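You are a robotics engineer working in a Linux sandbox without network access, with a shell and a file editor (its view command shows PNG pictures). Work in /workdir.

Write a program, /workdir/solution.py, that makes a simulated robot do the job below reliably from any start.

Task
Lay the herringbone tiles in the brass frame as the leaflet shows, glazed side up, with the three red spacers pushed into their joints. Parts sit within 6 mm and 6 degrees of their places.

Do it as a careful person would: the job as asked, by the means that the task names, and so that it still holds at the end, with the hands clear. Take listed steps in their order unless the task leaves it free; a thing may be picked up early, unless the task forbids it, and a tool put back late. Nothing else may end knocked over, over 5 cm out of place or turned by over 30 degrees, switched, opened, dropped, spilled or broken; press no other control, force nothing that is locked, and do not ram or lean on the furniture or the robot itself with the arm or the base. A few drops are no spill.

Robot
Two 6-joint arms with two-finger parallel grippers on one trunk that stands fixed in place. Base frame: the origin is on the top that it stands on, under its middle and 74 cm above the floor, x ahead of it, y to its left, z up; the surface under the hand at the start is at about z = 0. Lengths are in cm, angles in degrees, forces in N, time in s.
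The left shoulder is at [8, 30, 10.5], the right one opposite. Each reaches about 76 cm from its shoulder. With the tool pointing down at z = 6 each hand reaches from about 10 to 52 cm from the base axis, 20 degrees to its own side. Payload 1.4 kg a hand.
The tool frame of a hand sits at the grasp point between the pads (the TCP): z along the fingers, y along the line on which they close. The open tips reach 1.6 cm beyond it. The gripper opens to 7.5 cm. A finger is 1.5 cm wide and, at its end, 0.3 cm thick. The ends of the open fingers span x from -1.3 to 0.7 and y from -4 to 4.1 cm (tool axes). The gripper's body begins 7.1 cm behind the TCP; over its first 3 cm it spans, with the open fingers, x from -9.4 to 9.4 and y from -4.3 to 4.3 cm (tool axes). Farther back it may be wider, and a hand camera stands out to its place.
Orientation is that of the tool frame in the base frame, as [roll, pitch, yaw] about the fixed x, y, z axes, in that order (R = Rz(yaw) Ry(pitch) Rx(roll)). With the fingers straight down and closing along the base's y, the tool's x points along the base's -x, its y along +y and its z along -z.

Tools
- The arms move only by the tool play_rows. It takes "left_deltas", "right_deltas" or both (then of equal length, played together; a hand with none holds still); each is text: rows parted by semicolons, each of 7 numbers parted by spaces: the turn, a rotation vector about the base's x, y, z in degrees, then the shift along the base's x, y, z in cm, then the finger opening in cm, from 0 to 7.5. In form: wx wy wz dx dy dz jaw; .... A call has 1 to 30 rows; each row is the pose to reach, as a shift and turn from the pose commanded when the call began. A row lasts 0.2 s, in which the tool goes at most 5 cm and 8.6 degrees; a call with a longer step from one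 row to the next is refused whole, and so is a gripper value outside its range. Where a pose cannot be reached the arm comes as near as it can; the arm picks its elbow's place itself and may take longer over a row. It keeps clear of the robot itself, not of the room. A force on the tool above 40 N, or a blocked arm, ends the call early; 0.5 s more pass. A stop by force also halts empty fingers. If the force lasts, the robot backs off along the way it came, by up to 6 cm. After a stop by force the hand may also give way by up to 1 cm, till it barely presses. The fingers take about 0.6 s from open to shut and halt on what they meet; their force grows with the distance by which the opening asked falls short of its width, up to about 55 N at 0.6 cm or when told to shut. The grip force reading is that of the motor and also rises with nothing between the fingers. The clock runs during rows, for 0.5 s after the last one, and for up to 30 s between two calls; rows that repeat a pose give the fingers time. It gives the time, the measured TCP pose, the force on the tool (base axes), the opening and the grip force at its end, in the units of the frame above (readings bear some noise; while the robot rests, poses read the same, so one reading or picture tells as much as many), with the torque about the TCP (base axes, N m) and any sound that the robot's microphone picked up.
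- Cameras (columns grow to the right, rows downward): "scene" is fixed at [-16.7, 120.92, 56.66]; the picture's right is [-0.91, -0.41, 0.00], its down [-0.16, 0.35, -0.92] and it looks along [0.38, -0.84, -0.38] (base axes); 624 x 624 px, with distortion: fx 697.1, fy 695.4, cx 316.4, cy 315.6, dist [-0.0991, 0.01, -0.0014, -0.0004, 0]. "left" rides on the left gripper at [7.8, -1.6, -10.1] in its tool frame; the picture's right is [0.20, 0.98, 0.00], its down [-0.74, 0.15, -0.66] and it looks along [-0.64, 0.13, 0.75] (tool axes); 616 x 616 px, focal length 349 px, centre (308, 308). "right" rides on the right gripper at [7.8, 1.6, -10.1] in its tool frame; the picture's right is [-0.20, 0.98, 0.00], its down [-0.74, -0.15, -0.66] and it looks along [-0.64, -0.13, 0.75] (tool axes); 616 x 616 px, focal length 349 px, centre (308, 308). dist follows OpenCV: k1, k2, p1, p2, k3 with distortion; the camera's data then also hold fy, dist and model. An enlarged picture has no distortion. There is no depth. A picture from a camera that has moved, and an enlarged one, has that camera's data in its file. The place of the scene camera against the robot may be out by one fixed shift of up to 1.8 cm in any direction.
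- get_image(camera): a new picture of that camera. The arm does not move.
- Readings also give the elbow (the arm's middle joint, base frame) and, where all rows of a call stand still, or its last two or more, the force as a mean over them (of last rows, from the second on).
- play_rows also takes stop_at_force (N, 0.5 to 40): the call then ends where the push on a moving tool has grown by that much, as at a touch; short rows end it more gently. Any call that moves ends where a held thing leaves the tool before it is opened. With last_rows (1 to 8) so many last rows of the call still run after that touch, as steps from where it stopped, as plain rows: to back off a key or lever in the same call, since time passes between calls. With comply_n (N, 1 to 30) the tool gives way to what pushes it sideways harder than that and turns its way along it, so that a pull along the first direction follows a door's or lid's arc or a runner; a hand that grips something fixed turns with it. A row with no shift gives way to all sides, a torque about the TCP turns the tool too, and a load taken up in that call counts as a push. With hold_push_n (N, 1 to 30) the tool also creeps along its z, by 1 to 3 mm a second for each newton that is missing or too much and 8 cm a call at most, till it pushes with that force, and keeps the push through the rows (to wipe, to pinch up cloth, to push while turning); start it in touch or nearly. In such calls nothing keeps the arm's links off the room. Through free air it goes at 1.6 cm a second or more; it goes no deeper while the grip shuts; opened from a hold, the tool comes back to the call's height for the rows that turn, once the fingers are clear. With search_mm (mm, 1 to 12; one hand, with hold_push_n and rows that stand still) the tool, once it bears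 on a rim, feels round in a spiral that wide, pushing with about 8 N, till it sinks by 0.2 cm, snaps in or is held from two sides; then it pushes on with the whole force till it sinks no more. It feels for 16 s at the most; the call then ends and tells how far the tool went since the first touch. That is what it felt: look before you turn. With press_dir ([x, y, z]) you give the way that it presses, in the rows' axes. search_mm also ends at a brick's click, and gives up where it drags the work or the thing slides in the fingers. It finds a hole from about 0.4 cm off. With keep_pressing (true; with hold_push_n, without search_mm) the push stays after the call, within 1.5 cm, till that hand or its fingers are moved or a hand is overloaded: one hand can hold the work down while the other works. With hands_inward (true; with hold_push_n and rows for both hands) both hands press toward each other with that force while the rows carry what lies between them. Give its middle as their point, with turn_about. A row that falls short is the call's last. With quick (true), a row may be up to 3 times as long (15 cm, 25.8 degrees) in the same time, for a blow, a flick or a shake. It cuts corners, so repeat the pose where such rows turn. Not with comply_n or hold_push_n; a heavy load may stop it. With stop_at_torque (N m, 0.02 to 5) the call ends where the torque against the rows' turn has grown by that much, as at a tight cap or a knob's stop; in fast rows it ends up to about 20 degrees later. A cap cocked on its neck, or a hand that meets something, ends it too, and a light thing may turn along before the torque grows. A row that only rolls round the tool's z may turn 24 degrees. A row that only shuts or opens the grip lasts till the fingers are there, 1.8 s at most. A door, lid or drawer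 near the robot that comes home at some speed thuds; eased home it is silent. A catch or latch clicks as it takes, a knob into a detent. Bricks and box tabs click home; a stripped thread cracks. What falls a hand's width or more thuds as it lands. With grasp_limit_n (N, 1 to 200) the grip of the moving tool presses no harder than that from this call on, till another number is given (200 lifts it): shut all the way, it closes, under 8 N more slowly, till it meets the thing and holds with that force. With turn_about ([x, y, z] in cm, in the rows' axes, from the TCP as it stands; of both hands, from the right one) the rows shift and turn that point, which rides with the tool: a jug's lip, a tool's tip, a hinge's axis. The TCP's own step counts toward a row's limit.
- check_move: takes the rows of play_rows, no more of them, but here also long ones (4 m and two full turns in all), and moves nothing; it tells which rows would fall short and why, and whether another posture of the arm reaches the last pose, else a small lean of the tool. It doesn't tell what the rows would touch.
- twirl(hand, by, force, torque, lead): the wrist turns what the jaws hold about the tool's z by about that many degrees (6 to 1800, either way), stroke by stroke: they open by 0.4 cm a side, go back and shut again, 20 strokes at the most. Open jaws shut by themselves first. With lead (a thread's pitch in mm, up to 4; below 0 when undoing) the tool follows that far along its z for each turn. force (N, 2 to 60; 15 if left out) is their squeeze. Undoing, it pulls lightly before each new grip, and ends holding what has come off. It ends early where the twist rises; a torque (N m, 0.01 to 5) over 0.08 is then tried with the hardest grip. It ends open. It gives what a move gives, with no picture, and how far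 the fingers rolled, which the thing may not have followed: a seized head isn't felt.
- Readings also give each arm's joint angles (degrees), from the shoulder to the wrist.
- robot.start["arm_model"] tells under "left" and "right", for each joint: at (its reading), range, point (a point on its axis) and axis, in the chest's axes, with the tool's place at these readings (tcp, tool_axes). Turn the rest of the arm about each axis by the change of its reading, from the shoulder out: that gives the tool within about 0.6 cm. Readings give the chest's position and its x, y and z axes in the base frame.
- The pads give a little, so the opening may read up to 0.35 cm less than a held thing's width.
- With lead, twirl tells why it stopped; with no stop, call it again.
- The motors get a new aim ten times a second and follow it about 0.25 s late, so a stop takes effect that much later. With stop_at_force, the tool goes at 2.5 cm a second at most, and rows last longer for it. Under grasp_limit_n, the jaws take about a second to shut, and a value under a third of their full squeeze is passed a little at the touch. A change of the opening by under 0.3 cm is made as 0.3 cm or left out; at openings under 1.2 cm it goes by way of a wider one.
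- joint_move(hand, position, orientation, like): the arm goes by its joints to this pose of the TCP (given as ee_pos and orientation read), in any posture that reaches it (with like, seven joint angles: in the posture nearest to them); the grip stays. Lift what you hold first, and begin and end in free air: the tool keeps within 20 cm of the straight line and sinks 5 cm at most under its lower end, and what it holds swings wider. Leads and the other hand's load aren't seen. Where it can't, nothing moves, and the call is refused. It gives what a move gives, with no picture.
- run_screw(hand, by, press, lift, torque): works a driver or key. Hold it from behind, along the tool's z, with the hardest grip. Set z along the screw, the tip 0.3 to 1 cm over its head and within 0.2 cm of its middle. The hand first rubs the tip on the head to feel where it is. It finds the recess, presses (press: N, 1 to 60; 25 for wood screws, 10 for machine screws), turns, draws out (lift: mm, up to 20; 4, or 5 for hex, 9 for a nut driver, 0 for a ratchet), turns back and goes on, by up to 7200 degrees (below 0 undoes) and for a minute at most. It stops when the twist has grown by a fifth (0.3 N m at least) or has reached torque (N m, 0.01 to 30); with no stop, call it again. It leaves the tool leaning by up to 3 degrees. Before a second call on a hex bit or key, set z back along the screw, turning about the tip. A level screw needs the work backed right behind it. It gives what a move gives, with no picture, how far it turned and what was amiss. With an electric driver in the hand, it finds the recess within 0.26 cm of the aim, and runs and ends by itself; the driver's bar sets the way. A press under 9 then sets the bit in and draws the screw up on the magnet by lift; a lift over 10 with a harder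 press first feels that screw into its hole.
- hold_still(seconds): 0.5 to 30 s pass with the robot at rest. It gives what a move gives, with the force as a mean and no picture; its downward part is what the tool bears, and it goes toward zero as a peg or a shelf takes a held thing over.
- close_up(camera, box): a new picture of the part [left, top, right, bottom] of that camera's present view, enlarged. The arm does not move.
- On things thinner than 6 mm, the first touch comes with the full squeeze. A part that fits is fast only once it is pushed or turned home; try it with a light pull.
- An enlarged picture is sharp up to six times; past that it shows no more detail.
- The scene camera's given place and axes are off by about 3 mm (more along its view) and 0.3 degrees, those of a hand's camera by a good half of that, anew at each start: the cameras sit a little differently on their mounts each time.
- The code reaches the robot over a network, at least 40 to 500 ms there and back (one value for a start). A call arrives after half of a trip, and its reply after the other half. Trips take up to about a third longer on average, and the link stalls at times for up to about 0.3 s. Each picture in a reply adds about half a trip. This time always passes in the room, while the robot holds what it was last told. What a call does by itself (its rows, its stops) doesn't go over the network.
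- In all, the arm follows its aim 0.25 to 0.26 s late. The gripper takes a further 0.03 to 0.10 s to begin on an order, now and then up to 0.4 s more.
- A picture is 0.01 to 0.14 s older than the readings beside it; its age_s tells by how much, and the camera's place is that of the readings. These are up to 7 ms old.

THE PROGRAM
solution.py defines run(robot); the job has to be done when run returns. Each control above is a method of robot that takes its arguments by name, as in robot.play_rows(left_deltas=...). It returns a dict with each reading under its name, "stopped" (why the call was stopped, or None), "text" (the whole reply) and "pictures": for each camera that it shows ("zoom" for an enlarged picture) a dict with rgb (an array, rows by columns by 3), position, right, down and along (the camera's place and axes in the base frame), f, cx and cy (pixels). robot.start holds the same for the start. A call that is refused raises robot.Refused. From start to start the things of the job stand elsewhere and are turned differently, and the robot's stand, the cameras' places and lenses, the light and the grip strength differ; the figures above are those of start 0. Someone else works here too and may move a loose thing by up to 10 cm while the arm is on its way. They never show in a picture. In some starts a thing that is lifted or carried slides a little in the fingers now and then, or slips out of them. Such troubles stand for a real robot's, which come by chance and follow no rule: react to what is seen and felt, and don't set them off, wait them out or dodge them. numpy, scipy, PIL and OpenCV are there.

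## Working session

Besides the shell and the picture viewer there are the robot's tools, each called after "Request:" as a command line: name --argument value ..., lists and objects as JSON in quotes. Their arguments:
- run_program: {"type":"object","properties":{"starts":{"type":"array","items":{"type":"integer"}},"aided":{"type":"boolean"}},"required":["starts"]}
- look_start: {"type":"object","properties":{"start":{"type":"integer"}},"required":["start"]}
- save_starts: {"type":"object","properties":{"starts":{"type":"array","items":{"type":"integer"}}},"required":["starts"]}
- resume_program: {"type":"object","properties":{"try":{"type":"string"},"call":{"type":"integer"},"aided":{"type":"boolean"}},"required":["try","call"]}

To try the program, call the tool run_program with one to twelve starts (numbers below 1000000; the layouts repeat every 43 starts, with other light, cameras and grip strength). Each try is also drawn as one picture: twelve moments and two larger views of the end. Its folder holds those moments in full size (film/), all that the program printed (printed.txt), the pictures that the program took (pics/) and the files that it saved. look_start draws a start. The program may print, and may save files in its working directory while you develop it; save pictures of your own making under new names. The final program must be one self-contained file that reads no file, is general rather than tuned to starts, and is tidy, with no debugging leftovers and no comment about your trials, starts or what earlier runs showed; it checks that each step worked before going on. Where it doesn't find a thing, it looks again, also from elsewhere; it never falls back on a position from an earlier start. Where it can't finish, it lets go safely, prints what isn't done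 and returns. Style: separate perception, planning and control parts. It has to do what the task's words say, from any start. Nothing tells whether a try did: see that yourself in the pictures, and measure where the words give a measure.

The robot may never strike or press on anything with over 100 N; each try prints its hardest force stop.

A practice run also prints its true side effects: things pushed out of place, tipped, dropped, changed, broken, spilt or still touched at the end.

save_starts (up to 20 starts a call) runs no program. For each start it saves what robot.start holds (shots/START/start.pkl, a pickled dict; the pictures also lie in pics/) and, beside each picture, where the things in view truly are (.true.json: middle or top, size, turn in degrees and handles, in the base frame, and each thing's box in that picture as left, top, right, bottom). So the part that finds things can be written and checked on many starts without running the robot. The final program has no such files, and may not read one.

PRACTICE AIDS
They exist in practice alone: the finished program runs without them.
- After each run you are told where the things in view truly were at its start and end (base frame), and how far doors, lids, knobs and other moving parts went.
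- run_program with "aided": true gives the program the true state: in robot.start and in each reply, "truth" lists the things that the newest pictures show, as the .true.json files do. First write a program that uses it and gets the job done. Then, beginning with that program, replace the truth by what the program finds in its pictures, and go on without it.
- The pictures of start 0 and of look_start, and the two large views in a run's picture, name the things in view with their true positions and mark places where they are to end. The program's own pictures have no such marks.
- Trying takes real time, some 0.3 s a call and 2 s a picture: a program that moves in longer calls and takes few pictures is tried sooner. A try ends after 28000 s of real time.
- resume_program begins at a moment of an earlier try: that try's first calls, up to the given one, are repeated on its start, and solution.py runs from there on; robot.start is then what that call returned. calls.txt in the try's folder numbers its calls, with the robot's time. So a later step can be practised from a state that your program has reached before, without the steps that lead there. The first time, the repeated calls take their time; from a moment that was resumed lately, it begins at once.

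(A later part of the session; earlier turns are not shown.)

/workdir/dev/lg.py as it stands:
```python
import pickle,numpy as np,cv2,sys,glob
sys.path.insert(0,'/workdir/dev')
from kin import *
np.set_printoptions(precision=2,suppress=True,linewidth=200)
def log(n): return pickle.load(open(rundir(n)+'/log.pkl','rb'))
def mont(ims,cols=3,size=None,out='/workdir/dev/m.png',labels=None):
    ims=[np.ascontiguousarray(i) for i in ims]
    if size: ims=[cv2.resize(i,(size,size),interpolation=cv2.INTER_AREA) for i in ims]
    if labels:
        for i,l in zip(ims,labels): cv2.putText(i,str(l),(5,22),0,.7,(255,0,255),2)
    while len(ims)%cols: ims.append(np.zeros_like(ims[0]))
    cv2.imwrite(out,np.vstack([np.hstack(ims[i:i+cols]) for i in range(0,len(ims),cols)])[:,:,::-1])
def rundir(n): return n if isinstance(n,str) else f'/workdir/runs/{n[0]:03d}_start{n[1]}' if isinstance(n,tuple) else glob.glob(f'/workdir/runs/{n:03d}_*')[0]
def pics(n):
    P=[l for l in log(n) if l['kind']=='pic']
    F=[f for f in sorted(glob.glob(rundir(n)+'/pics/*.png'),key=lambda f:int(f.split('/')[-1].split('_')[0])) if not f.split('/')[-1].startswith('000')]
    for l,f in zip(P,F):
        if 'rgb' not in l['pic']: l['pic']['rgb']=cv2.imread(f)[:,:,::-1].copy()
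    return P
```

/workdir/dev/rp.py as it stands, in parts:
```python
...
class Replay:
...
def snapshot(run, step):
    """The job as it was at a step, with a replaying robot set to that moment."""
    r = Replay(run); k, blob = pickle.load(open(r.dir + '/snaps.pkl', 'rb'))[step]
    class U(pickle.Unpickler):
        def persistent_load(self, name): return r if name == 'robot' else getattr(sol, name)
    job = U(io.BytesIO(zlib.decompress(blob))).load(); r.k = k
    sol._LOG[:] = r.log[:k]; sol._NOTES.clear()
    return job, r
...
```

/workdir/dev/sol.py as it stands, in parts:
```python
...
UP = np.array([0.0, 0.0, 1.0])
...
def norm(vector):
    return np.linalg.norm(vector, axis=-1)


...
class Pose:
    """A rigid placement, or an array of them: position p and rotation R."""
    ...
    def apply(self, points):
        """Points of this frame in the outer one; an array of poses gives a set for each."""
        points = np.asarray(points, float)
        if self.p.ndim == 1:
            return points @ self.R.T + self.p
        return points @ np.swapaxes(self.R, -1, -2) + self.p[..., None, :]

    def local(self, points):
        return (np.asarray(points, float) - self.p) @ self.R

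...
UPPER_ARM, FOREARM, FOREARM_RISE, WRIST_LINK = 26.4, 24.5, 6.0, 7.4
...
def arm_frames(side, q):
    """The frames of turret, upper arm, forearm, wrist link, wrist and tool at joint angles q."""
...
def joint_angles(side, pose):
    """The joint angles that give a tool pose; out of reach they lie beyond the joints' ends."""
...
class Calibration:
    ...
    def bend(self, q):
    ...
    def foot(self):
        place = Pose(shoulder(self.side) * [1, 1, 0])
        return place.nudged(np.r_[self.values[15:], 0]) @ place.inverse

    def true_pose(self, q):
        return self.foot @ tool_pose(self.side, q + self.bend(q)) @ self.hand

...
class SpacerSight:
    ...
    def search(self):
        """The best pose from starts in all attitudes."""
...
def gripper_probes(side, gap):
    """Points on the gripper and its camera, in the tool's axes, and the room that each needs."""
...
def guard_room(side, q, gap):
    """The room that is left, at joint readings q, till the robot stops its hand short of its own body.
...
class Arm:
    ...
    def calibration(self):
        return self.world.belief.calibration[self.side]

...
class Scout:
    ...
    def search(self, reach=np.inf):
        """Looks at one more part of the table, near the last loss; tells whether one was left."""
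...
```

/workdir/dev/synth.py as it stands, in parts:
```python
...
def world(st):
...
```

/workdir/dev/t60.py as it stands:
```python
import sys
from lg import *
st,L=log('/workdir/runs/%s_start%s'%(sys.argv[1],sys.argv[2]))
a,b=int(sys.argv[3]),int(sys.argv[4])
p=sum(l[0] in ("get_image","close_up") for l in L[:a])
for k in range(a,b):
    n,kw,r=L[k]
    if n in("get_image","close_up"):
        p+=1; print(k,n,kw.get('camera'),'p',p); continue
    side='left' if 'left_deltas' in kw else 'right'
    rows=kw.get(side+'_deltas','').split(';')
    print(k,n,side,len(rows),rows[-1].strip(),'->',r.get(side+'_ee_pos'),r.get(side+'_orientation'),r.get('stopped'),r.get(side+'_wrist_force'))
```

Request:
run_program --starts '[501,602,703,804,905,1106]' --aided true

```text
start 501: the program ran to its end; ended at 1492 s after 1112 calls; force stops 0; side effects: none; picture: runs/033_start501/film.png
truly, at the start (base frame, cm): long teal tile middle [47.3, 37.3, 0.6], turned 81.0 degrees; long teal tile middle [61.9, 14.6, 0.6], turned -119.0 degrees; long teal tile middle [43.6, 21.2, 0.6], turned 80.0 degrees; square teal tile middle [25.1, 47.3, 0.6], turned 102.0 degrees; square teal tile middle [65.4, 25.1, 0.6], turned 151.0 degrees; long white tile middle [15.9, -22.5, 0.6], turned 96.0 degrees; long white tile middle [52.4, -46.0, 0.6], turned -117.0 degrees; long white tile middle [12.4, -42.1, 0.6], turned 49.0 degrees; square white tile middle [40.9, -35.2, 0.6], turned 13.0 degrees; square white tile middle [15.8, 0.7, 0.6], turned -20.0 degrees; red tile spacer middle [49.0, 10.3, 1.4], turned -44.0 degrees; red tile spacer middle [27.0, 9.9, 1.2], turned 52.0 degrees; red tile spacer middle [45.0, 24.3, 2.3], turned -67.0 degrees; leaflet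 middle [62.4, -15.4, 13.3], turned -83.0 degrees; thinset carton middle [67.0, 41.0, 7.0], turned -82.0 degrees
truly, at the end (base frame, cm): long teal tile middle [37.5, -10.1, 1.8], turned -90.0 degrees; long teal tile middle [27.3, 0.0, 1.8], turned 90.0 degrees; long teal tile middle [32.5, -5.1, 1.8], turned -89.0 degrees; square teal tile middle [42.6, 2.8, 1.8], turned 90.0 degrees; square teal tile middle [42.6, -12.6, 1.8], turned 0.0 degrees; long white tile middle [40.2, -2.4, 1.8], turned 0.0 degrees; long white tile middle [35.0, 2.6, 1.8], turned 0.0 degrees; long white tile middle [29.9, -12.7, 1.8], turned -1.0 degrees; square white tile middle [27.5, -7.6, 1.8], turned 90.0 degrees; square white tile middle [42.5, -7.5, 1.8], turned -90.0 degrees; red tile spacer middle [30.0, -10.2, 3.0], turned -1.0 degrees; red tile spacer middle [35.0, -5.0, 3.0], turned -90.0 degrees; red tile spacer middle [40.0, 0.1, 3.0], turned 0.0 degrees; toe kick clip middle [14.6, 79.9, 1.2], turned -84.0 degrees; toe kick clip middle [5.1, 80.0, 1.2], turned -90.0 degrees
Done: the ten tiles are laid and the three spacers are in their joints.
calls 1112 pictures 308 cpu 120 setbacks 1 nudges 8

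start 602: the program ran to its end; ended at 1459 s after 1101 calls; force stops 0; side effects: none; picture: runs/033_start602/film.png
truly, at the start (base frame, cm): long teal tile middle [62.9, 27.7, 0.6], turned 134.0 degrees; long teal tile middle [32.5, 39.9, 0.6], turned 6.0 degrees; long teal tile middle [19.0, 40.9, 0.6], turned -16.0 degrees; square teal tile middle [35.4, 49.1, 0.6], turned 7.0 degrees; square teal tile middle [27.5, 53.5, 0.6], turned -87.0 degrees; long white tile middle [26.3, -7.1, 0.6], turned -23.0 degrees; long white tile middle [23.7, -18.0, 0.6], turned -175.0 degrees; long white tile middle [41.7, -32.7, 0.6], turned -104.0 degrees; square white tile middle [36.2, -21.6, 0.6], turned -72.0 degrees; red tile spacer middle [38.5, 33.7, 1.4], turned 172.0 degrees; red tile spacer middle [32.6, 14.7, 2.7], turned -2.0 degrees; red tile spacer middle [42.0, -5.4, 1.2], turned 22.0 degrees; leaflet middle [58.8, -1.5, 13.3], turned -88.0 degrees; thinset carton middle [62.0, 56.0, 7.0], turned -82.0 degrees
truly, at the end (base frame, cm): long teal tile middle [22.4, 15.0, 1.8], turned 91.0 degrees; long teal tile middle [32.7, 4.7, 1.8], turned -91.0 degrees; long teal tile middle [27.6, 10.1, 1.8], turned -90.0 degrees; square teal tile middle [37.7, 17.5, 1.8], turned 0.0 degrees; square teal tile middle [37.6, 2.5, 1.8], turned 90.0 degrees; long white tile middle [35.3, 12.5, 1.8], turned 0.0 degrees; long white tile middle [25.0, 2.4, 1.8], turned -180.0 degrees; long white tile middle [30.1, 17.6, 1.8], turned 180.0 degrees; square white tile middle [37.7, 7.5, 1.8], turned 180.0 degrees; square white tile middle [22.4, 7.6, 1.8], turned -90.0 degrees; red tile spacer middle [25.0, 5.0, 3.0], turned 0.0 degrees; red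 tile spacer middle [35.2, 15.0, 3.0], turned 0.0 degrees; red tile spacer middle [30.2, 10.0, 3.0], turned -90.0 degrees
Done: the ten tiles are laid and the three spacers are in their joints.
calls 1101 pictures 307 cpu 100 setbacks 2 nudges 3

start 703: the program ran to its end; ended at 1119 s after 685 calls; force stops 0; side effects: none; picture: runs/033_start703/film.png
truly, at the start (base frame, cm): long teal tile middle [1.0, 11.8, 0.6], turned -18.0 degrees; long teal tile middle [19.8, 32.6, 0.6], turned -46.0 degrees; long teal tile middle [-4.5, 21.5, 0.6], turned -172.0 degrees; square teal tile middle [15.7, 43.8, 0.6], turned -179.0 degrees; long white tile middle [-0.6, -16.2, 0.6], turned -107.0 degrees; long white tile middle [13.7, -17.6, 0.6], turned -9.0 degrees; long white tile middle [24.0, -42.3, 0.6], turned -150.0 degrees; square white tile middle [27.1, -30.9, 0.6], turned 36.0 degrees; square white tile middle [30.9, -16.5, 0.6], turned 52.0 degrees; red tile spacer middle [40.4, 31.6, 1.4], turned -5.0 degrees; red tile spacer middle [13.2, 4.1, 2.7], turned 176.0 degrees; red tile spacer middle [24.3, 1.0, 2.7], turned -45.0 degrees; thinset carton middle [52.0, 46.0, 7.0], turned -82.0 degrees; leaflet middle [49.1, 0.3, 13.3], turned -94.0 degrees
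truly, at the end (base frame, cm): long teal tile middle [17.4, 0.1, 1.8], turned 91.0 degrees; long teal tile middle [22.6, -5.1, 1.8], turned -90.0 degrees; long teal tile middle [12.4, 5.2, 1.8], turned -90.0 degrees; square teal tile middle [27.7, 7.6, 1.8], turned 179.0 degrees; square teal tile middle [27.5, -7.7, 1.8], turned 179.0 degrees; long white tile middle [15.0, -7.6, 1.8], turned -178.0 degrees; long white tile middle [19.9, 7.6, 1.8], turned 180.0 degrees; long white tile middle [25.1, 2.5, 1.8], turned 179.0 degrees; square white tile middle [12.4, -2.5, 1.8], turned -180.0 degrees; square white tile middle [27.7, -2.5, 1.8], turned 90.0 degrees; red tile spacer middle [15.0, -5.0, 3.0], turned -1.0 degrees; red tile spacer middle [25.1, 5.1, 3.0], turned 0.0 degrees; red tile spacer middle [20.0, 0.0, 3.0], turned -88.0 degrees; thinset carton middle [52.0, 46.0, 7.0], turned -82.0 degrees
Done: the ten tiles are laid and the three spacers are in their joints.
calls 685 pictures 181 cpu 90 setbacks 6 nudges 1

start 804: the program ran to its end; ended at 794 s after 655 calls; force stops 0; side effects: none; picture: runs/033_start804/film.png
truly, at the start (base frame, cm): long teal tile middle [37.9, 14.9, 0.6], turned 167.0 degrees; long teal tile middle [22.8, 16.1, 0.6], turned -105.0 degrees; long teal tile middle [18.9, 39.3, 0.6], turned -58.0 degrees; square teal tile middle [37.4, 32.9, 0.6], turned -78.0 degrees; square teal tile middle [36.8, 24.4, 0.6], turned 179.0 degrees; long white tile middle [43.9, -48.9, 0.6], turned -91.0 degrees; long white tile middle [8.7, -10.4, 0.6], turned 126.0 degrees; long white tile middle [26.4, -48.9, 0.6], turned 141.0 degrees; square white tile middle [23.8, -25.8, 0.6], turned -7.0 degrees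; square white tile middle [31.9, -27.8, 0.6], turned -10.0 degrees; red tile spacer middle [54.0, 29.6, 1.4], turned 136.0 degrees; red tile spacer middle [57.9, 20.4, 1.2], turned -21.0 degrees; leaflet middle [61.0, -19.7, 13.3], turned -88.0 degrees; thinset carton middle [67.0, 41.0, 7.0], turned -82.0 degrees
truly, at the end (base frame, cm): long teal tile middle [32.4, -4.9, 1.8], turned 90.0 degrees; long teal tile middle [37.6, -10.1, 1.8], turned -89.0 degrees; long teal tile middle [27.6, 0.0, 1.8], turned -91.0 degrees; square teal tile middle [42.7, 2.7, 1.8], turned 0.0 degrees; square teal tile middle [42.8, -12.7, 1.8], turned 88.0 degrees; long white tile middle [35.1, 2.7, 1.8], turned 0.0 degrees; long white tile middle [30.0, -12.6, 1.8], turned 0.0 degrees; long white tile middle [40.2, -2.4, 1.8], turned 179.0 degrees; square white tile middle [27.3, -7.4, 1.8], turned 0.0 degrees; square white tile middle [42.7, -7.6, 1.8], turned 0.0 degrees; red tile spacer middle [29.9, -10.1, 3.0], turned -1.0 degrees; red tile spacer middle [40.2, 0.1, 3.0], turned -1.0 degrees; red tile spacer middle [35.0, -5.0, 3.0], turned -91.0 degrees
Done: the ten tiles are laid and the three spacers are in their joints.
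calls 655 pictures 173 cpu 71 setbacks 0 nudges 1

start 905: the program ran to its end; ended at 990 s after 815 calls; force stops 0; side effects: none; picture: runs/033_start905/film.png
truly, at the start (base frame, cm): long teal tile middle [24.3, 42.1, 0.6], turned 7.0 degrees; long teal tile middle [14.5, 52.3, 0.6], turned 7.0 degrees; long teal tile middle [25.7, 75.3, 0.6], turned -28.0 degrees; square teal tile middle [31.6, 54.4, 0.6], turned 27.0 degrees; square teal tile middle [40.0, 48.4, 0.6], turned 94.0 degrees; long white tile middle [40.8, 6.6, 0.6], turned 163.0 degrees; long white tile middle [8.1, 13.2, 0.6], turned -158.0 degrees; long white tile middle [17.5, -10.9, 0.6], turned -145.0 degrees; square white tile middle [46.5, -7.9, 0.6], turned -42.0 degrees; square white tile middle [38.7, -4.6, 0.6], turned 168.0 degrees; red tile spacer middle [13.2, 53.9, 2.5], turned -122.0 degrees; red tile spacer middle [41.8, 20.6, 2.7], turned 115.0 degrees; red tile spacer middle [27.1, 22.1, 2.7], turned -9.0 degrees; leaflet middle [63.0, 11.6, 13.3], turned -94.0 degrees
truly, at the end (base frame, cm): long teal tile middle [37.6, 19.8, 1.8], turned 90.0 degrees; long teal tile middle [32.5, 25.0, 1.8], turned 90.0 degrees; long teal tile middle [27.4, 30.2, 1.8], turned -89.0 degrees; square teal tile middle [42.7, 17.4, 1.8], turned 90.0 degrees; square teal tile middle [42.6, 32.6, 1.8], turned -89.0 degrees; long white tile middle [40.1, 27.5, 1.8], turned 179.0 degrees; long white tile middle [30.1, 17.4, 1.8], turned 0.0 degrees; long white tile middle [35.0, 32.7, 1.8], turned 179.0 degrees; square white tile middle [27.3, 22.5, 1.8], turned -90.0 degrees; square white tile middle [42.6, 22.4, 1.8], turned 90.0 degrees; red tile spacer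 middle [29.9, 20.0, 3.0], turned 0.0 degrees; red tile spacer middle [40.1, 30.1, 3.0], turned 0.0 degrees; red tile spacer middle [35.0, 25.1, 3.0], turned -90.0 degrees
Done: the ten tiles are laid and the three spacers are in their joints.
calls 815 pictures 220 cpu 86 setbacks 0 nudges 2

start 1106: the program ran to its end; ended at 895 s after 721 calls; force stops 0; side effects: none; picture: runs/033_start1106/film.png
truly, at the start (base frame, cm): long teal tile middle [33.9, 15.3, 0.6], turned 19.0 degrees; long teal tile middle [39.9, 32.3, 0.6], turned 78.0 degrees; long teal tile middle [24.1, 37.1, 0.6], turned -94.0 degrees; square teal tile middle [48.6, 36.9, 0.6], turned 63.0 degrees; square teal tile middle [65.0, 19.3, 0.6], turned 105.0 degrees; long white tile middle [27.0, -25.6, 0.6], turned 12.0 degrees; long white tile middle [29.2, -37.4, 0.6], turned 20.0 degrees; long white tile middle [16.1, -42.3, 0.6], turned 98.0 degrees; square white tile middle [43.7, -47.9, 0.6], turned 35.0 degrees; square white tile middle [42.6, -29.9, 0.6], turned 172.0 degrees; red tile spacer middle [47.3, -8.6, 2.7], turned -111.0 degrees; red tile spacer middle [29.5, 30.5, 1.2], turned 143.0 degrees; red tile spacer middle [34.0, 14.8, 2.5], turned -88.0 degrees; leaflet middle [63.5, -12.5, 13.3], turned -88.0 degrees; thinset carton middle [67.0, 41.0, 7.0], turned -82.0 degrees
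truly, at the end (base frame, cm): long teal tile middle [27.5, 0.0, 1.8], turned -90.0 degrees; long teal tile middle [37.5, -10.2, 1.8], turned -91.0 degrees; long teal tile middle [32.6, -5.0, 1.8], turned 91.0 degrees; square teal tile middle [42.6, -12.5, 1.8], turned -90.0 degrees; long white tile middle [35.0, 2.6, 1.8], turned 0.0 degrees; long white tile middle [40.2, -2.4, 1.8], turned 0.0 degrees; long white tile middle [29.9, -12.7, 1.8], turned 180.0 degrees; square white tile middle [27.4, -7.6, 1.8], turned 90.0 degrees; square white tile middle [42.8, -7.5, 1.8], turned -180.0 degrees; red tile spacer middle [30.0, -10.1, 3.0], turned -1.0 degrees; red tile spacer middle [35.1, -5.1, 3.0], turned -90.0 degrees; toe kick clip middle [5.1, 80.0, 1.2], turned -90.0 degrees
Done: the ten tiles are laid and the three spacers are in their joints.
calls 721 pictures 187 cpu 77 setbacks 2 nudges 1
```

```bash
cd /workdir && cp final_v1.py solution.py; cd dev && OMP_NUM_THREADS=1 python score.py 33 2>&1 | cut -c1-170 | tail -40
```

```text
033_start501 t=1492 calls 1112 pics 308 nudges 8 staged 2 fetch 4 search 32 pecks 4
    OK   tiles 10 (max 0.16 cm 1.0 deg) spacers 3 (max 0.14 cm 1.0 deg tilt 0 z [3. 3. 3.])
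      [655 p168] the long teal tile doesn't show where it was
033_start602 t=1459 calls 1101 pics 307 nudges 3 staged 2 fetch 0 search 0 pecks 19
    OK   tiles 10 (max 0.25 cm 1.0 deg) spacers 3 (max 0.20 cm 0.0 deg tilt 0 z [3. 3. 3.])
      [706 p177] the spacer doesn't find its joint
      [769 p195] the spacer doesn't go all the way into its joint
033_start703 t=1119 calls 685 pics 181 nudges 1 staged 3 fetch 0 search 2 pecks 3
    OK   tiles 10 (max 0.16 cm 2.0 deg) spacers 3 (max 0.14 cm 2.0 deg tilt 0 z [3. 3. 3.])
      [320 p86] no clear way for the left arm
      [320 p86] no clear way for the left arm
      [320 p86] no clear way for the left arm
      [320 p86] no clear way for the left arm
      [399 p101] the left arm stopped (stopped in row 2 (left hand): the arm was blocked; the commanded pose is now the measured one)
      [409 p102] the left arm stopped (stopped in row 2 (left hand): the arm was blocked; the commanded pose is now the measured one)
033_start804 t=794 calls 655 pics 173 nudges 1 staged 3 fetch 0 search 0 pecks 3
    OK   tiles 10 (max 0.27 cm 2.0 deg) spacers 3 (max 0.10 cm 1.0 deg tilt 0 z [3. 3. 3.])
033_start905 t=990 calls 815 pics 220 nudges 2 staged 4 fetch 1 search 0 pecks 4
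    OK   tiles 10 (max 0.21 cm 1.0 deg) spacers 3 (max 0.10 cm 0.0 deg tilt 0 z [3. 3. 3.])
033_start1106 t=895 calls 721 pics 187 nudges 1 staged 4 fetch 1 search 1 pecks 3
    OK   tiles 10 (max 0.18 cm 1.0 deg) spacers 3 (max 0.14 cm 1.0 deg tilt 0 z [3. 3. 3.])
      [363 p87] the spacer doesn't show where it was
      [467 p112] the square white tile doesn't show where it was
```

```bash
cd /workdir/runs && awk -F'[][ ]' '$2>=590 && $2<=860' 033_start501/notes.txt | grep -v "insert: \|lay:\|pick:\|held \|STEP" | awk '/search/{c++; if(c>3 && c<31) next} {print}' | cut -c1-190 | head -40; echo; awk -F'[][ ]' '$2>=560 && $2<=900' 033_start602/notes.txt | grep -v "lay:\|pick:\|STEP\|\] slide\|above\|down 0" | awk '/held/{h++; if(h%5!=1) next} {print}' | cut -c1-170 | head -70
```

```text
[607 p155] PLACED long white tile [-0.03 -0.08  0.01 -0.07 -0.22 -0.43]
[607 p155] FETCH long teal tile [62.96 15.47  1.08] [59.71 25.98  1.08] 2.0 -2.3067800940528707 [ 0.57 -0.15 -0.81]
[619 p157] slide: down [-0.01  0.02 -0.13] [-0.01  0.07 -0.16] [-1.    0.06 -2.49] [ 0.8 -0.9  5.6]
[619 p157] slide [-3.24 10.52 -0.    0.    0.    0.  ] [-0.02 -0.2 ] -2.487156249999999 [ 0.8 -0.9  5.6] [62.95 15.47  1.08] [-0.01 -0.02  0.13]
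[621 p158] slide [-3.2  10.22 -0.    0.    0.    0.  ] [-0.73  1.56] -2.485960073529405 [ 7.7 -4.6  3.1] [62.91 15.76  1.1 ] [0.09 0.09 0.2 ]
[623 p159] slide [-2.76  8.09 -0.    0.    0.    0.  ] [-0.84  1.29] -2.4661708823529493 [ 0.6 -3.4  2.7] [62.47 17.89  1.1 ] [0.16 0.16 0.17]
[625 p160] slide [-2.3   6.39 -0.    0.    0.   -0.  ] [-0.94  1.36] -2.3739830882352915 [ 3.2 -2.3  2.7] [62.01 19.59  1.1 ] [0.26 0.31 0.18]
[627 p161] slide [-1.72  4.5  -0.    0.    0.    0.  ] [-0.91  1.17] -2.3194460294117705 [ 2.5 -2.2  3.1] [61.43 21.48  1.1 ] [0.42 0.5  0.17]
[629 p162] slide [-1.05  2.56 -0.   -0.    0.   -0.  ] [-0.88  1.05] -2.2649347058823652 [ 3.4 -2.   3.5] [60.77 23.42  1.1 ] [0.49 0.58 0.18]
[631 p163] slide [-0.4   0.83 -0.    0.    0.   -0.  ] [-0.89  1.05] -2.115932426470594 [ 0.  -1.8  3. ] [60.11 25.15  1.1 ] [0.6  0.74 0.17]
[633 p164] slide [-0.12  0.13 -0.    0.   -0.    0.  ] [-0.93  1.01] -2.1121860294117556 [ 2.4 -1.   3.7] [59.83 25.85  1.1 ] [0.74 0.88 0.17]
[637 p165] slid [-3.08 10.16  0.02] of [-3.25 10.51  0.  ] turn 3.446617923391102
[637 p165] FETCH long teal tile [59.88 25.63  1.1 ] [56.01 35.92  1.1 ] 3.2 -4.114903449226152 [ 0.39 -0.51 -0.77]
[646 p167] drag: down [ 0.03  0.08 -0.09] [-0.06 -0.07  0.12] [-0.02  0.   -0.25] [-2.4 -1.3  0.4]
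[647 p167] drag [-0.23  0.42  0.09] [0.48 0.46 0.28] [-0.24  0.41 -0.15] [ 2.5 -0.9  0.6] 3.16
[648 p167] drag [ 0.04 -0.01 -0.01] [ 0.08  0.24 -0.02] [-0.2   0.4  -0.16] [7.5 0.3 0.7] 3.19
[649 p167] drag [-0.21  0.43 -0.35] [0.82 0.44 0.67] [-0.41  0.81 -0.5 ] [ 2.3 -0.7  1.4] 3.19
[650 p167] drag [-0.22  0.44 -0.42] [0.99 0.61 0.58] [-0.44  0.89 -0.7 ] [ 2.3 -1.3  0.7] 3.19
[655 p168] SETBACK the long teal tile doesn't show where it was
[660 p169] plan long teal tile [58.05 31.93  1.1 ] 0 left 24.0 6.4 2.81 True [28.49  0.51  3.32] 2.8
[687 p174] PLACED long teal tile [ 0.09  0.08 -0.   -0.21  0.08 -0.01]
[693 p175] plan square white tile [ 42.36 -34.71   1.09] 0 right 0.0 6.4 0.03 True [28.6  -7.13  3.27] 0.0
[734 p184] PLACED square white tile [ 0.22 -0.03  0.01 -0.09 -0.23  0.29]
[740 p186] plan spacer [39.27 35.59  0.74] 31 left -15 3.4 0.82 True [41.2   0.65  2.35] 0.9
[814 p204] PLACED spacer [ 0.05  0.12 -0.05 -0.19 -0.41  2.32]
[814 p204] NUDGE long white tile [ 0.08 -0.03  0.04 -0.09 -0.27  0.45] [-0.12  0.15 -0.04  0.08  0.27 -0.1 ] 0.9166666666666667
[825 p206] slide: down [-0.04 -0.   -0.09] [-0.07 -0.    0.08] [-0.41 -0.11 -1.21] [1.2 0.5 4. ]
[825 p206] slide [-0.11  0.13 -0.    0.    0.    0.05] [0.   0.16] -1.207876169288022 [1.2 0.5 4. ] [41.39 -1.94  2.38] [ 0.04 -0.    0.09]
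[827 p207] slide [-0.12  0.09 -0.    0.    0.    0.06] [-0.28  0.48] -1.3598382352941165 [1.6 0.2 5.4] [41.42 -1.91  2.35] [0.05 0.03 0.1 ]
[829 p208] slide [-0.12  0.09 -0.    0.    0.   -0.07] [-0.36  0.54] -1.3985470588235285 [3.  0.5 6.3] [41.42 -1.92  2.35] [0.04 0.04 0.11]
[831 p209] slide [-0.12  0.09 -0.    0.    0.   -0.04] [-0.46  0.62] -1.3881654411764712 [ 1.9 -0.8  5.2] [41.41 -1.92  2.35] [0.03 0.04 0.11]
[833 p210] slide [-0.12  0.08 -0.    0.    0.   -0.09] [-0.58  0.7 ] -1.4175283088235293 [ 2.7 -1.   5.1] [41.42 -1.92  2.35] [0.01 0.04 0.12]
[835 p211] slide [-0.11  0.07 -0.    0.    0.    0.  ] [-0.68  0.76] -1.3884230147058858 [ 0.5 -2.9  2.8] [41.4  -1.91  2.35] [0.02 0.05 0.12]
[837 p212] slide [-0.1   0.06 -0.    0.    0.    0.02] [-0.77  0.84] -1.3981709558823563 [ 2.1 -0.9  4. ] [41.4  -1.9   2.35] [0.01 0.05 0.12]
[839 p213] slide [-0.09  0.06 -0.    0.    0.   -0.05] [-0.84  0.87] -1.4076607352941197 [ 3.6 -0.4  5.2] [41.39 -1.89  2.35] [0.01 0.06 0.12]
[841 p214] slide [-0.09  0.05 -0.    0.    0.   -0.06] [-0.92  0.92] -1.3872852941176492 [ 3.1 -0.9  5.6] [41.38 -1.89  2.35] [0.01 0.07 0.12]
[843 p215] slide [-0.08  0.05 -0.    0.    0.   -0.06] [-0.98  0.96] -1.3871607352941182 [ 2.9 -0.7  4.5] [41.37 -1.88  2.35] [0.   0.07 0.13]
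[845 p216] slide [-0.07  0.04 -0.    0.    0.   -0.04] [-1.07  0.99] -1.3865271323529393 [ 3.9 -1.2  4.6] [41.36 -1.87  2.35] [0.   0.07 0.13]
[847 p217] slide [-0.04  0.   -0.    0.    0.   -0.03] [-1.07  1.02] -1.386912500000001 [ 3.4 -0.5  6.1] [41.33 -1.84  2.35] [-0.01  0.07  0.14]
[851 p218] slid [ 0.01  0.08 -0.04] of [-0.12  0.15  0.  ] turn -0.17396617492445898

[565 p139] held True [ 0.41 -0.03  2.1 ] [-0.69 15.99 -3.29] residual [-0.04  0.03  0.06  0.04  0.03  0.03]
[578 p141] insert: down -0.3 [-0.01  0.04 -0.77] [-0.4   0.26 -0.05] [0.3 0.6 4.7] [-0.08  0.1  -1.67]
[595 p145] insert: down -0.3 [-0.04 -0.07 -0.75] [-0.16  0.05  0.06] [ 0.4 -2.7  4. ] [-0.1  -0.06 -1.65]
[605 p149] held True [ 0.41 -0.03  2.09] [-0.57 15.78 -3.42] residual [-0.05  0.04  0.07 -0.02 -0.04  0.05]
[618 p151] insert: down -0.3 [-0.06 -0.03 -0.75] [-0.38  0.28  0.09] [0.9 2.3 6.7] [-0.12 -0.02 -1.65]
[636 p159] held True [ 0.41 -0.03  2.1 ] [-0.72 15.82 -3.87] residual [ 0.07 -0.03  0.03 -0.03  0.05 -0.07]
[643 p159] insert: down -0.3 [ 0.02 -0.04 -0.77] [-0.53  0.39 -0.04] [1.2 1.7 4.5] [-0.01 -0.07 -1.66]
[672 p167] insert: down -0.3 [ 0.01  0.04 -0.78] [-0.56  0.29 -0.16] [-2.  -1.4  3.9] [ 0.03  0.11 -1.68]
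[676 p169] held True [ 0.42 -0.03  2.09] [-0.76 15.91 -4.23] residual [-0.05  0.04  0.05 -0.01 -0.02  0.12]
[689 p171] insert: down -0.3 [-0.04 -0.02 -0.79] [-0.32  0.29 -0.24] [-0.8  0.   3.4] [-0.12  0.05 -1.68]
[705 p177] insert: down -0.3 [-0.02  0.08 -0.77] [-0.18  0.06 -0.16] [2.1 4.2 6.5] [-0.02  0.16 -1.66]
[706 p177] SETBACK the spacer doesn't find its joint
[711 p179] held True [ 0.41 -0.03  2.11] [-0.97 16.13 -4.79] residual [-0.11  0.05  0.03 -0.   -0.05  0.14]
[722 p183] PUT AWAY spacer [10.14  5.36  0.79] 31.155260869184424
[739 p189] plan spacer [10.16  5.37  0.81] 31 right -30 3.4 1.52 True [29.39  9.74  2.36] 1.5
[764 p193] insert: down -0.3 [-0.02 -0.05 -0.02] [-0.23  0.07 -0.02] [-0.4 -0.5  0.9] [ 0.03 -0.03 -0.92]
[765 p193] insert: press [ 0.07 -0.13  0.01] [-0.28  0.13 -0.17] [3.7 2.  4.3] [ 0.12 -0.32 -1.39]
[766 p193] insert: press [-0.07 -0.01  0.05] [-0.29  0.13 -0.07] [-0.1  1.1  3.3] [ 0.04 -0.47 -1.85]
[769 p195] SETBACK the spacer doesn't go all the way into its joint
[774 p197] held True [-0.56 -0.02  2.09] [ 13.27 -30.32 -48.77] residual [ 0.02 -0.04 -0.04 -0.13 -0.3  -0.13]
[785 p201] PUT AWAY spacer [ 33.86 -25.78   0.67] 30.828117929118264
[802 p207] plan spacer [ 33.93 -25.9    0.58] 31 right 15 3.4 0.94 True [29.4   9.74  2.36] 0.9
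[822 p211] insert: down -0.3 [-0.04 -0.11 -0.73] [-0.68  0.36 -0.09] [1.4 2.  5.2] [-0.07 -0.1  -1.64]
[832 p215] held True [ 0.35 -0.02  2.2 ] [ 2.62 14.77 18.94] residual [-0.03  0.07  0.06  0.04 -0.09  0.16]
[851 p219] insert: down -0.3 [-0.04 -0.03 -0.71] [-0.34  0.41  0.17] [-1.  -0.8  3.6] [-0.01  0.04 -1.61]
[864 p223] insert: down -0.3 [-0.03 -0.    0.  ] [-0.51  0.27 -0.06] [1.5 1.4 1.5] [-0.2   0.05 -0.64]
[865 p223] insert: press [-0.01 -0.02  0.04] [-0.3   0.25  0.09] [-0.1 -0.9  2.4] [-0.29 -0.14 -1.1 ]
[866 p223] insert: press [ 0.02 -0.03  0.  ] [-0.24  0.37 -0.18] [2.4 4.5 5.4] [-0.36 -0.33 -1.64]
[867 p223] insert: press [-0.01 -0.    0.08] [ 0.01  0.24 -0.13] [-0.1  1.3  5.8] [-0.48 -0.5  -2.06]
[870 p225] held True [ 0.36 -0.01  2.19] [ 2.49 14.72 18.44] residual [0.05 0.01 0.02 0.02 0.07 0.01]
[875 p227] PLACED spacer [-0.07 -0.18 -0.01 -0.18 -0.19  0.21]
[875 p227] NUDGE long teal tile [ 0.06  0.08  0.05 -0.19  0.18 -0.09] [ 0.13 -0.02 -0.05  0.18  0.19  0.72] 0.45
```

```bash
cd /workdir/runs && python - <<'EOF'
import glob,re,collections,numpy as np
rows=[]
for f in sorted(glob.glob('0[23][0-9]_*/notes.txt')):
    if int(f[:3])<24: continue
    held=None;off=None;n=0;first=None
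    for l in open(f):
        m=re.search(r'held True \[(.*?)\] \[(.*?)\]',l)
        if m: held=(np.array(m[1].split(),float),np.array(m[2].split(),float))
        m=re.search(r'insert: above (\S+) (\S+)',l)
        if m: off=(float(m[1]),float(m[2]))
        m=re.search(r'insert: down -0.3 \[(.*?)\]',l)
        if m:
            n+=1; first=first or held
            if float(m[1].split()[2])>-0.5: rows.append((f[:14],first,n,off)); n=0; first=None
        if "find its joint" in l: rows.append((f[:14],first,99,None)); n=0; first=None
        if 'STEP' in l: n=0; first=None
from scipy.spatial.transform import Rotation as R
g=collections.defaultdict(list)
for f,(p,r),n,off in rows:
    z=R.from_rotvec(np.radians(r)).as_matrix()[:,2]
    g[int(round(np.degrees(np.arcsin(z[0]))/15)*15)].append(n)
    if n>1: print(f,p,r,n,off)
for k in sorted(g): print(k,len(g[k]),collections.Counter(g[k]))
EOF
awk -F'[][ ]' '$2>=860' 033_start501/notes.txt | grep -v "insert: \|lay:\|pick:\|held \|STEP\|\] slide" | awk '/search/{c++; if(c>2 && c<30) next} {print}' | cut -c1-150 | head -24
```

```text
024_start28/no [0.35 0.   2.3 ] [ -20.22    8.89 -128.76] 4 (0.14, -0.14)
024_start42/no [ 0.22 -0.04  2.2 ] [-0.2  -0.44 -0.41] 5 (-0.14, 0.14)
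025_start11/no [0.28 0.04 2.27] [0.09 0.29 0.34] 2 (0.14, 0.14)
025_start12/no [0.5  0.04 2.25] [ 24.23  -0.27 178.19] 2 (0.14, 0.14)
026_start25/no [ 0.17 -0.03  2.33] [ 0.12  0.2  10.24] 5 (-0.14, 0.14)
026_start25/no [ 0.43 -0.03  2.17] [ -7.07  13.36 -48.93] 5 (-0.14, 0.14)
027_start27/no [ 0.03 -0.04  2.08] [ 0.27 -0.31 30.4 ] 3 (-0.14, -0.14)
028_start34/no [ 0.15 -0.03  2.34] [  -2.21   -0.78 -148.82] 7 (-0.28, 0.0)
028_start34/no [ 0.45 -0.03  2.24] [ -6.44  15.41 -40.52] 99 None
028_start34/no [-0.22  0.04  2.08] [  3.06 -13.66 -31.12] 2 (0.14, 0.14)
029_start38/no [ 0.07 -0.05  2.41] [  -3.16   -0.94 -179.12] 8 (0.0, 0.28)
029_start41/no [0.11 0.04 2.13] [0.4  0.04 0.93] 5 (-0.14, 0.14)
032_start9009/ [ 0.22 -0.04  2.16] [-0.32  0.49 -0.5 ] 5 (-0.14, 0.14)
033_start501/n [-0.25 -0.04  2.52] [  1.57 -18.1  -12.77] 2 (0.14, 0.14)
033_start602/n [ 0.42 -0.03  2.1 ] [-0.47 15.91 -2.63] 99 None
033_start602/n [ 0.35 -0.02  2.21] [ 2.43 14.78 19.22] 3 (-0.14, -0.14)
033_start602/n [0.13 0.04 2.18] [  1.16  -0.78 108.03] 5 (-0.14, 0.14)
033_start905/n [0.53 0.03 2.15] [ 23.38   1.64 167.81] 2 (0.14, 0.14)
-30 13 Counter({1: 13})
-15 15 Counter({1: 13, 2: 2})
0 55 Counter({1: 46, 5: 5, 2: 1, 3: 1, 7: 1, 8: 1})
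15 43 Counter({1: 36, 2: 2, 99: 2, 4: 1, 5: 1, 3: 1})
[879 p228] slid [ 0.03 -0.19 -0.03] of [ 0.1 -0.2  0. ] turn -0.261683056686266
[879 p228] nudged [ 0.02  0.12  0.01 -0.26  0.07  0.3 ]
[888 p232] plan spacer [27.75 10.71  0.68] 31 right 15 3.4 1.04 True [36.19 -4.51  2.35] 1.8
[936 p244] PLACED spacer [-0.02 -0.02 -0.02  0.18 -0.32 -1.61]
[936 p244] NUDGE square white tile [ 0.24 -0.04  0.01 -0.12 -0.24  0.35] [-0.25  0.02 -0.01  0.12  0.24 -0.41] 0.13785338555146473
[959 p252] slid [-0.16 -0.05 -0.  ] of [-0.25  0.02  0.  ] turn 0.19952731498455023
[959 p252] nudged [ 0.08 -0.08  0.   -0.09 -0.27  0.54]
[959 p252] NUDGE long teal tile [-0.23  0.09  0.02 -0.32  0.1   0.31] [ 0.07  0.14 -0.02  0.09  0.32  0.21] 0.9166666666666667
[996 p267] slid [ 0.07  0.02 -0.03] of [0.07 0.14 0.  ] turn 0.27147778609837303
[996 p267] nudged [-0.21  0.02 -0.   -0.25  0.09  0.58]
[996 p267] NUDGE long teal tile [-0.21  0.02 -0.   -0.25  0.09  0.58] [0.02 0.16 0.   0.08 0.26 0.03] 0.9166666666666667
[1032 p282] slid [-0.   -0.02 -0.  ] of [0.02 0.16 0.  ] turn 0.10710953202811879
[1032 p282] nudged [-0.23  0.03 -0.   -0.24  0.1   0.69]
[1032 p282] NUDGE long teal tile [-0.23  0.03 -0.   -0.24  0.1   0.69] [0.02 0.15 0.   0.09 0.25 0.01] 0.9166666666666667
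[1047 p286] slid [-0.03  0.11  0.  ] of [0.02 0.15 0.  ] turn -0.11804438806048267
[1047 p286] nudged [-0.12  0.05  0.   -0.24  0.09  0.58]
[1057 p290] plan spacer [49.92 11.09  0.79] 2 left 15 3.4 0.69 True [31.2  -9.78  2.36] 0.8
[1099 p300] PLACED spacer [-0.12 -0.04 -0.03  0.33 -0.7  -1.25]
```

```bash
cd /workdir/dev && awk -F'[][ ]' '$2>=318 && $2<=470' ../runs/033_start703/notes.txt | grep -v "lay:\|pick:\|STEP\|held" | cut -c1-170 | head -30; OMP_NUM_THREADS=1 python t60.py 033 703 392 411 | cut -c1-250; grep -l "arm was blocked" ../runs/0[23]*/notes.txt
```

```text
[320 p86] SETBACK no clear way for the left arm
[320 p86] SETBACK no clear way for the left arm
[320 p86] SETBACK no clear way for the left arm
[320 p86] SETBACK no clear way for the left arm
[325 p87] plan long teal tile [-0.26 11.59  1.09] 0 right -10.0 6.4 4.37 True [16.55  0.16  3.3 ] 5.9
[343 p91] PLACED long teal tile [ 0.07  0.05  0.01 -0.16  0.01  1.02]
[347 p92] plan long white tile [ -1.27 -16.52   1.1 ] 0 right 8.0 6.4 1.9 True [14.17 -7.55  3.26] 1.9
[377 p98] PLACED long white tile [ 0.04 -0.01  0.01 -0.   -0.21  1.58]
[381 p99] search [11.5  5.5  1. ] right 271
[388 p100] search [ 0.75 13.5   1.  ] left 257
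[392 p101] plan long teal tile [-6.11 21.05  1.1 ] 0 left 0.0 6.4 2.06 True [11.26  5.13  3.27] 4.5
[399 p101] SETBACK the left arm stopped (stopped in row 2 (left hand): the arm was blocked; the commanded pose is now the measured one)
[404 p102] plan long teal tile [-6.1  21.07  1.1 ] 0 left 0.0 6.4 5.11 True [11.26  5.13  3.27] 7.5
[409 p102] SETBACK the left arm stopped (stopped in row 2 (left hand): the arm was blocked; the commanded pose is now the measured one)
[414 p103] plan long teal tile [-6.1  21.08  1.1 ] 0 left -22.0 6.4 3.52 True [11.26  5.13  3.31] 7.6
[436 p107] PLACED long teal tile [ 0.1  -0.01  0.01 -0.21  0.    0.08]
[442 p108] plan square white tile [ 26.84 -30.53   1.1 ] 0 right 0.0 6.4 0.02 True [11.48 -2.5   3.26] 0.6
392 play_rows left 3 -0.119 0.231 0.299 -0.031 0.079 -2.824 6.400 -> [-9.21, 19.83, 4.42] [177.5, 4.9, 8.2] None [0.1, -0.2, 0.5]
393 play_rows left 2 -0.063 -0.166 -0.200 -0.013 -0.001 -0.224 6.400 -> [-9.25, 19.83, 4.23] [177.5, 4.8, 8.2] None [-0.8, -0.8, 1.8]
394 play_rows left 3 -0.073 -0.068 -0.200 -0.002 -0.003 -1.336 6.400 -> [-9.64, 19.57, 3.02] [176.6, 5.6, 7.1] None [-2.0, -1.6, 1.7]
395 play_rows left 2 0.742 -0.510 0.698 0.388 0.257 -0.126 6.400 -> [-9.54, 19.55, 2.96] [176.8, 5.3, 7.4] None [-2.1, -0.6, 2.4]
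396 play_rows left 2 0.083 0.124 0.081 0.028 0.062 0.047 6.400 -> [-9.57, 19.51, 2.98] [176.7, 5.7, 7.4] None [-3.5, -2.3, 2.4]
397 play_rows left 2 0.011 -0.020 -0.043 -0.008 0.024 0.033 6.400 -> [-9.57, 19.51, 2.98] [176.7, 5.7, 7.4] None [-4.4, -2.5, 2.3]
398 play_rows left 2 0.004 -0.008 -0.019 -0.005 0.013 0.019 6.400 -> [-9.73, 19.35, 2.98] [176.3, 6.1, 7.0] stopped in row 2 (left hand): the arm was blocked; the commanded pose is now the measured one [0.8, -0.3, 0.5]
399 play_rows left 5 -0.009 -0.001 0.000 0.104 0.007 4.504 6.400 -> [-9.39, 19.53, 7.37] [176.6, 5.5, 7.3] None [0.6, -0.5, -0.9]
400 play_rows left 1 0.000 0.000 0.000 0.000 0.000 0.000 2.000 -> [-9.46, 19.59, 7.43] [176.8, 5.6, 7.3] None [0.9, 0.5, -0.2]
401 play_rows left 2 1.304 -1.319 0.834 0.467 0.458 -0.279 2.000 -> [-9.12, 19.9, 7.32] [177.5, 4.5, 8.0] None [0.7, -0.1, -0.4]
402 play_rows left 1 0.000 0.000 0.000 0.000 0.000 0.000 7.500 -> [-9.01, 20.01, 7.23] [177.9, 4.2, 8.2] None [-0.1, -0.9, 0.3]
403 get_image left p 102
404 play_rows left 3 -0.585 0.517 -0.115 -0.204 -0.159 -2.940 6.400 -> [-9.26, 19.88, 4.38] [177.6, 4.9, 8.2] None [0.4, 0.0, 0.0]
405 play_rows left 2 -0.192 -0.135 -0.133 0.043 -0.029 -0.190 6.400 -> [-9.25, 19.77, 4.2] [177.2, 4.9, 8.1] None [-0.1, 0.2, 1.4]
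406 play_rows left 3 0.206 -0.080 -0.069 0.002 0.079 -1.311 6.400 -> [-9.68, 19.54, 3.04] [176.7, 5.9, 7.5] None [-2.6, -0.6, 2.4]
407 play_rows left 2 0.828 -1.005 0.489 0.432 0.309 -0.151 6.400 -> [-9.57, 19.57, 2.98] [176.9, 5.5, 7.6] None [-4.0, -3.0, 2.3]
408 play_rows left 2 0.184 0.035 0.200 0.096 0.132 0.030 6.400 -> [-9.81, 19.42, 3.08] [176.5, 6.2, 7.1] stopped in row 2 (left hand): the arm was blocked; the commanded pose is now the measured one [-0.2, -1.0, 0.1]
409 play_rows left 5 -0.008 -0.004 0.000 0.110 0.008 4.502 6.400 -> [-9.45, 19.66, 7.49] [176.8, 5.6, 7.3] None [0.3, 0.2, -1.0]
410 play_rows left 1 0.000 0.000 0.000 0.000 0.000 0.000 2.000 -> [-9.49, 19.67, 7.6] [176.8, 5.8, 7.3] None [2.8, 0.9, -2.2]
../runs/022_start15/notes.txt
../runs/022_start28/notes.txt
../runs/024_start15/notes.txt
../runs/025_start15/notes.txt
../runs/033_start703/notes.txt
```

```bash
cd /workdir/dev && cat > t74.py <<'EOF'
from rp import *
import glob, os
def own(side, cal, q, gap=6.4):
    probes,_=gripper_probes(side,gap)
    pts=cal.true_pose(q).apply(probes)
    tur,upper,*_=arm_frames(side,q+cal.bend(q))
    loc=(cal.foot@upper).local(pts); z=np.clip(loc[:,2],0,UPPER_ARM)
    d=norm(loc-z[:,None]*UP); k=d.argmin()
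    return d[k], probes[k], loc[k]
for run in [(33,703),(25,15),(24,15)]:
    r=Replay(run); snaps=pickle.load(open(r.dir+'/snaps.pkl','rb'))
    job,_=snapshot(run,max(snaps) if isinstance(snaps,dict) else len(snaps)-1)
    rows=[]
    for k,(n,kw,rep) in enumerate(r.log):
        if n!='play_rows' or 'left_ee_pos' not in rep: continue
        side='left' if 'left_deltas' in kw else 'right'
        q=joint_angles(side,Pose(rep[side+'_ee_pos'],Rotation.from_euler('xyz',rep[side+'_orientation'],degrees=True).as_matrix()))
        d,p,loc=own(side,job.world.belief.calibration[side],q)
        nxt=r.log[min(k+1,len(r.log)-1)][2].get('stopped') or ''
        rows.append((d,k,side,np.round(q),np.round(p,1),np.round(loc,1),round(float(guard_room(side,q,6.4)),2),rep[side+'_wrist_force'],'BLOCK' if 'blocked' in nxt+(rep.get('stopped') or '') else ''))
    print(run)
    rows.sort(key=lambda x:x[0])
    for x in rows[:3]+[x for x in rows if x[-1]][:3]: print('  %.2f'%x[0],*x[1:])
EOF
OMP_NUM_THREADS=1 python t74.py 2>&1 | cut -c1-200
```

```text
(33, 703)
  3.73 12 left [ 30. -24. 123.  82.  90.  -0.] [ 11.3  -0.2 -10.5] [ 3.7 -0.3 13.9] 1.59 [-0.3, -0.6, -0.6] 
  3.88 396 left [152. -12. 137.  49.  91. -21.] [ 10.5  -4.3 -10.5] [3.7 1.2 1.9] 1.77 [-3.5, -2.3, 2.4] 
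  3.88 397 left [152. -12. 137.  49.  91. -21.] [ 10.5  -4.3 -10.5] [3.7 1.2 1.9] 1.77 [-4.4, -2.5, 2.3] BLOCK
  3.88 397 left [152. -12. 137.  49.  91. -21.] [ 10.5  -4.3 -10.5] [3.7 1.2 1.9] 1.77 [-4.4, -2.5, 2.3] BLOCK
  3.88 407 left [152. -12. 137.  49.  91. -21.] [ 10.5  -4.3 -10.5] [3.7 1.1 2. ] 1.77 [-4.0, -3.0, 2.3] BLOCK
  4.00 398 left [152. -12. 137.  48.  91. -21.] [ 10.5  -4.3 -10.5] [3.8 1.3 1.8] 1.89 [0.8, -0.3, 0.5] BLOCK
(25, 15)
  3.79 12 left [ 30. -24. 122.  82.  90.   0.] [ 11.3  -0.2 -10.5] [ 3.8 -0.3 13.9] 1.7 [-0.8, -0.8, -0.6] 
  3.88 437 left [152. -12. 137.  49.  92. -21.] [ 10.5  -4.3 -10.5] [3.6 1.3 1.9] 1.73 [0.4, -2.3, 1.1] BLOCK
  3.91 447 left [152. -12. 136.  50.  91. -21.] [ 10.5  -4.3 -10.5] [3.7 1.2 2.2] 1.77 [-2.9, -2.3, 4.0] BLOCK
  3.88 437 left [152. -12. 137.  49.  92. -21.] [ 10.5  -4.3 -10.5] [3.6 1.3 1.9] 1.73 [0.4, -2.3, 1.1] BLOCK
  3.91 447 left [152. -12. 136.  50.  91. -21.] [ 10.5  -4.3 -10.5] [3.7 1.2 2.2] 1.77 [-2.9, -2.3, 4.0] BLOCK
  4.04 448 left [152. -12. 136.  49.  92. -21.] [ 10.5  -4.3 -10.5] [3.8 1.4 2. ] 1.89 [0.4, 0.0, -0.3] BLOCK
(24, 15)
  3.87 12 left [ 30. -24. 122.  82.  90.  -0.] [ 11.3  -0.2 -10.5] [ 3.9 -0.4 14.1] 1.71 [1.2, -3.4, 1.9] 
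  3.92 1989 left [ 50. -27. 124.  76.  93.  -1.] [ 11.3  -0.2 -10.5] [ 3.9  0.3 11.7] 1.68 [0.0, -2.3, -0.3] 
  4.05 1408 left [-48. -15. 129.  62.  92.   1.] [ 11.3  -0.2 -10.5] [ 4.  -0.4  6.9] 1.98 [-0.3, -1.3, -0.2] 
  19.87 1972 right [ -5.  42.  48.  70.  72. -34.] [  7.4   3.7 -13.3] [19.  -2.7 31.5] 14.3 [0.2, -0.3, -0.1] BLOCK
  24.89 1971 right [-9. 39. 64. 77. 92. 96.] [ -7.3  -4.3 -10.1] [24.6 -2.7 28.8] 18.53 [-0.9, -0.6, 0.5] BLOCK
```

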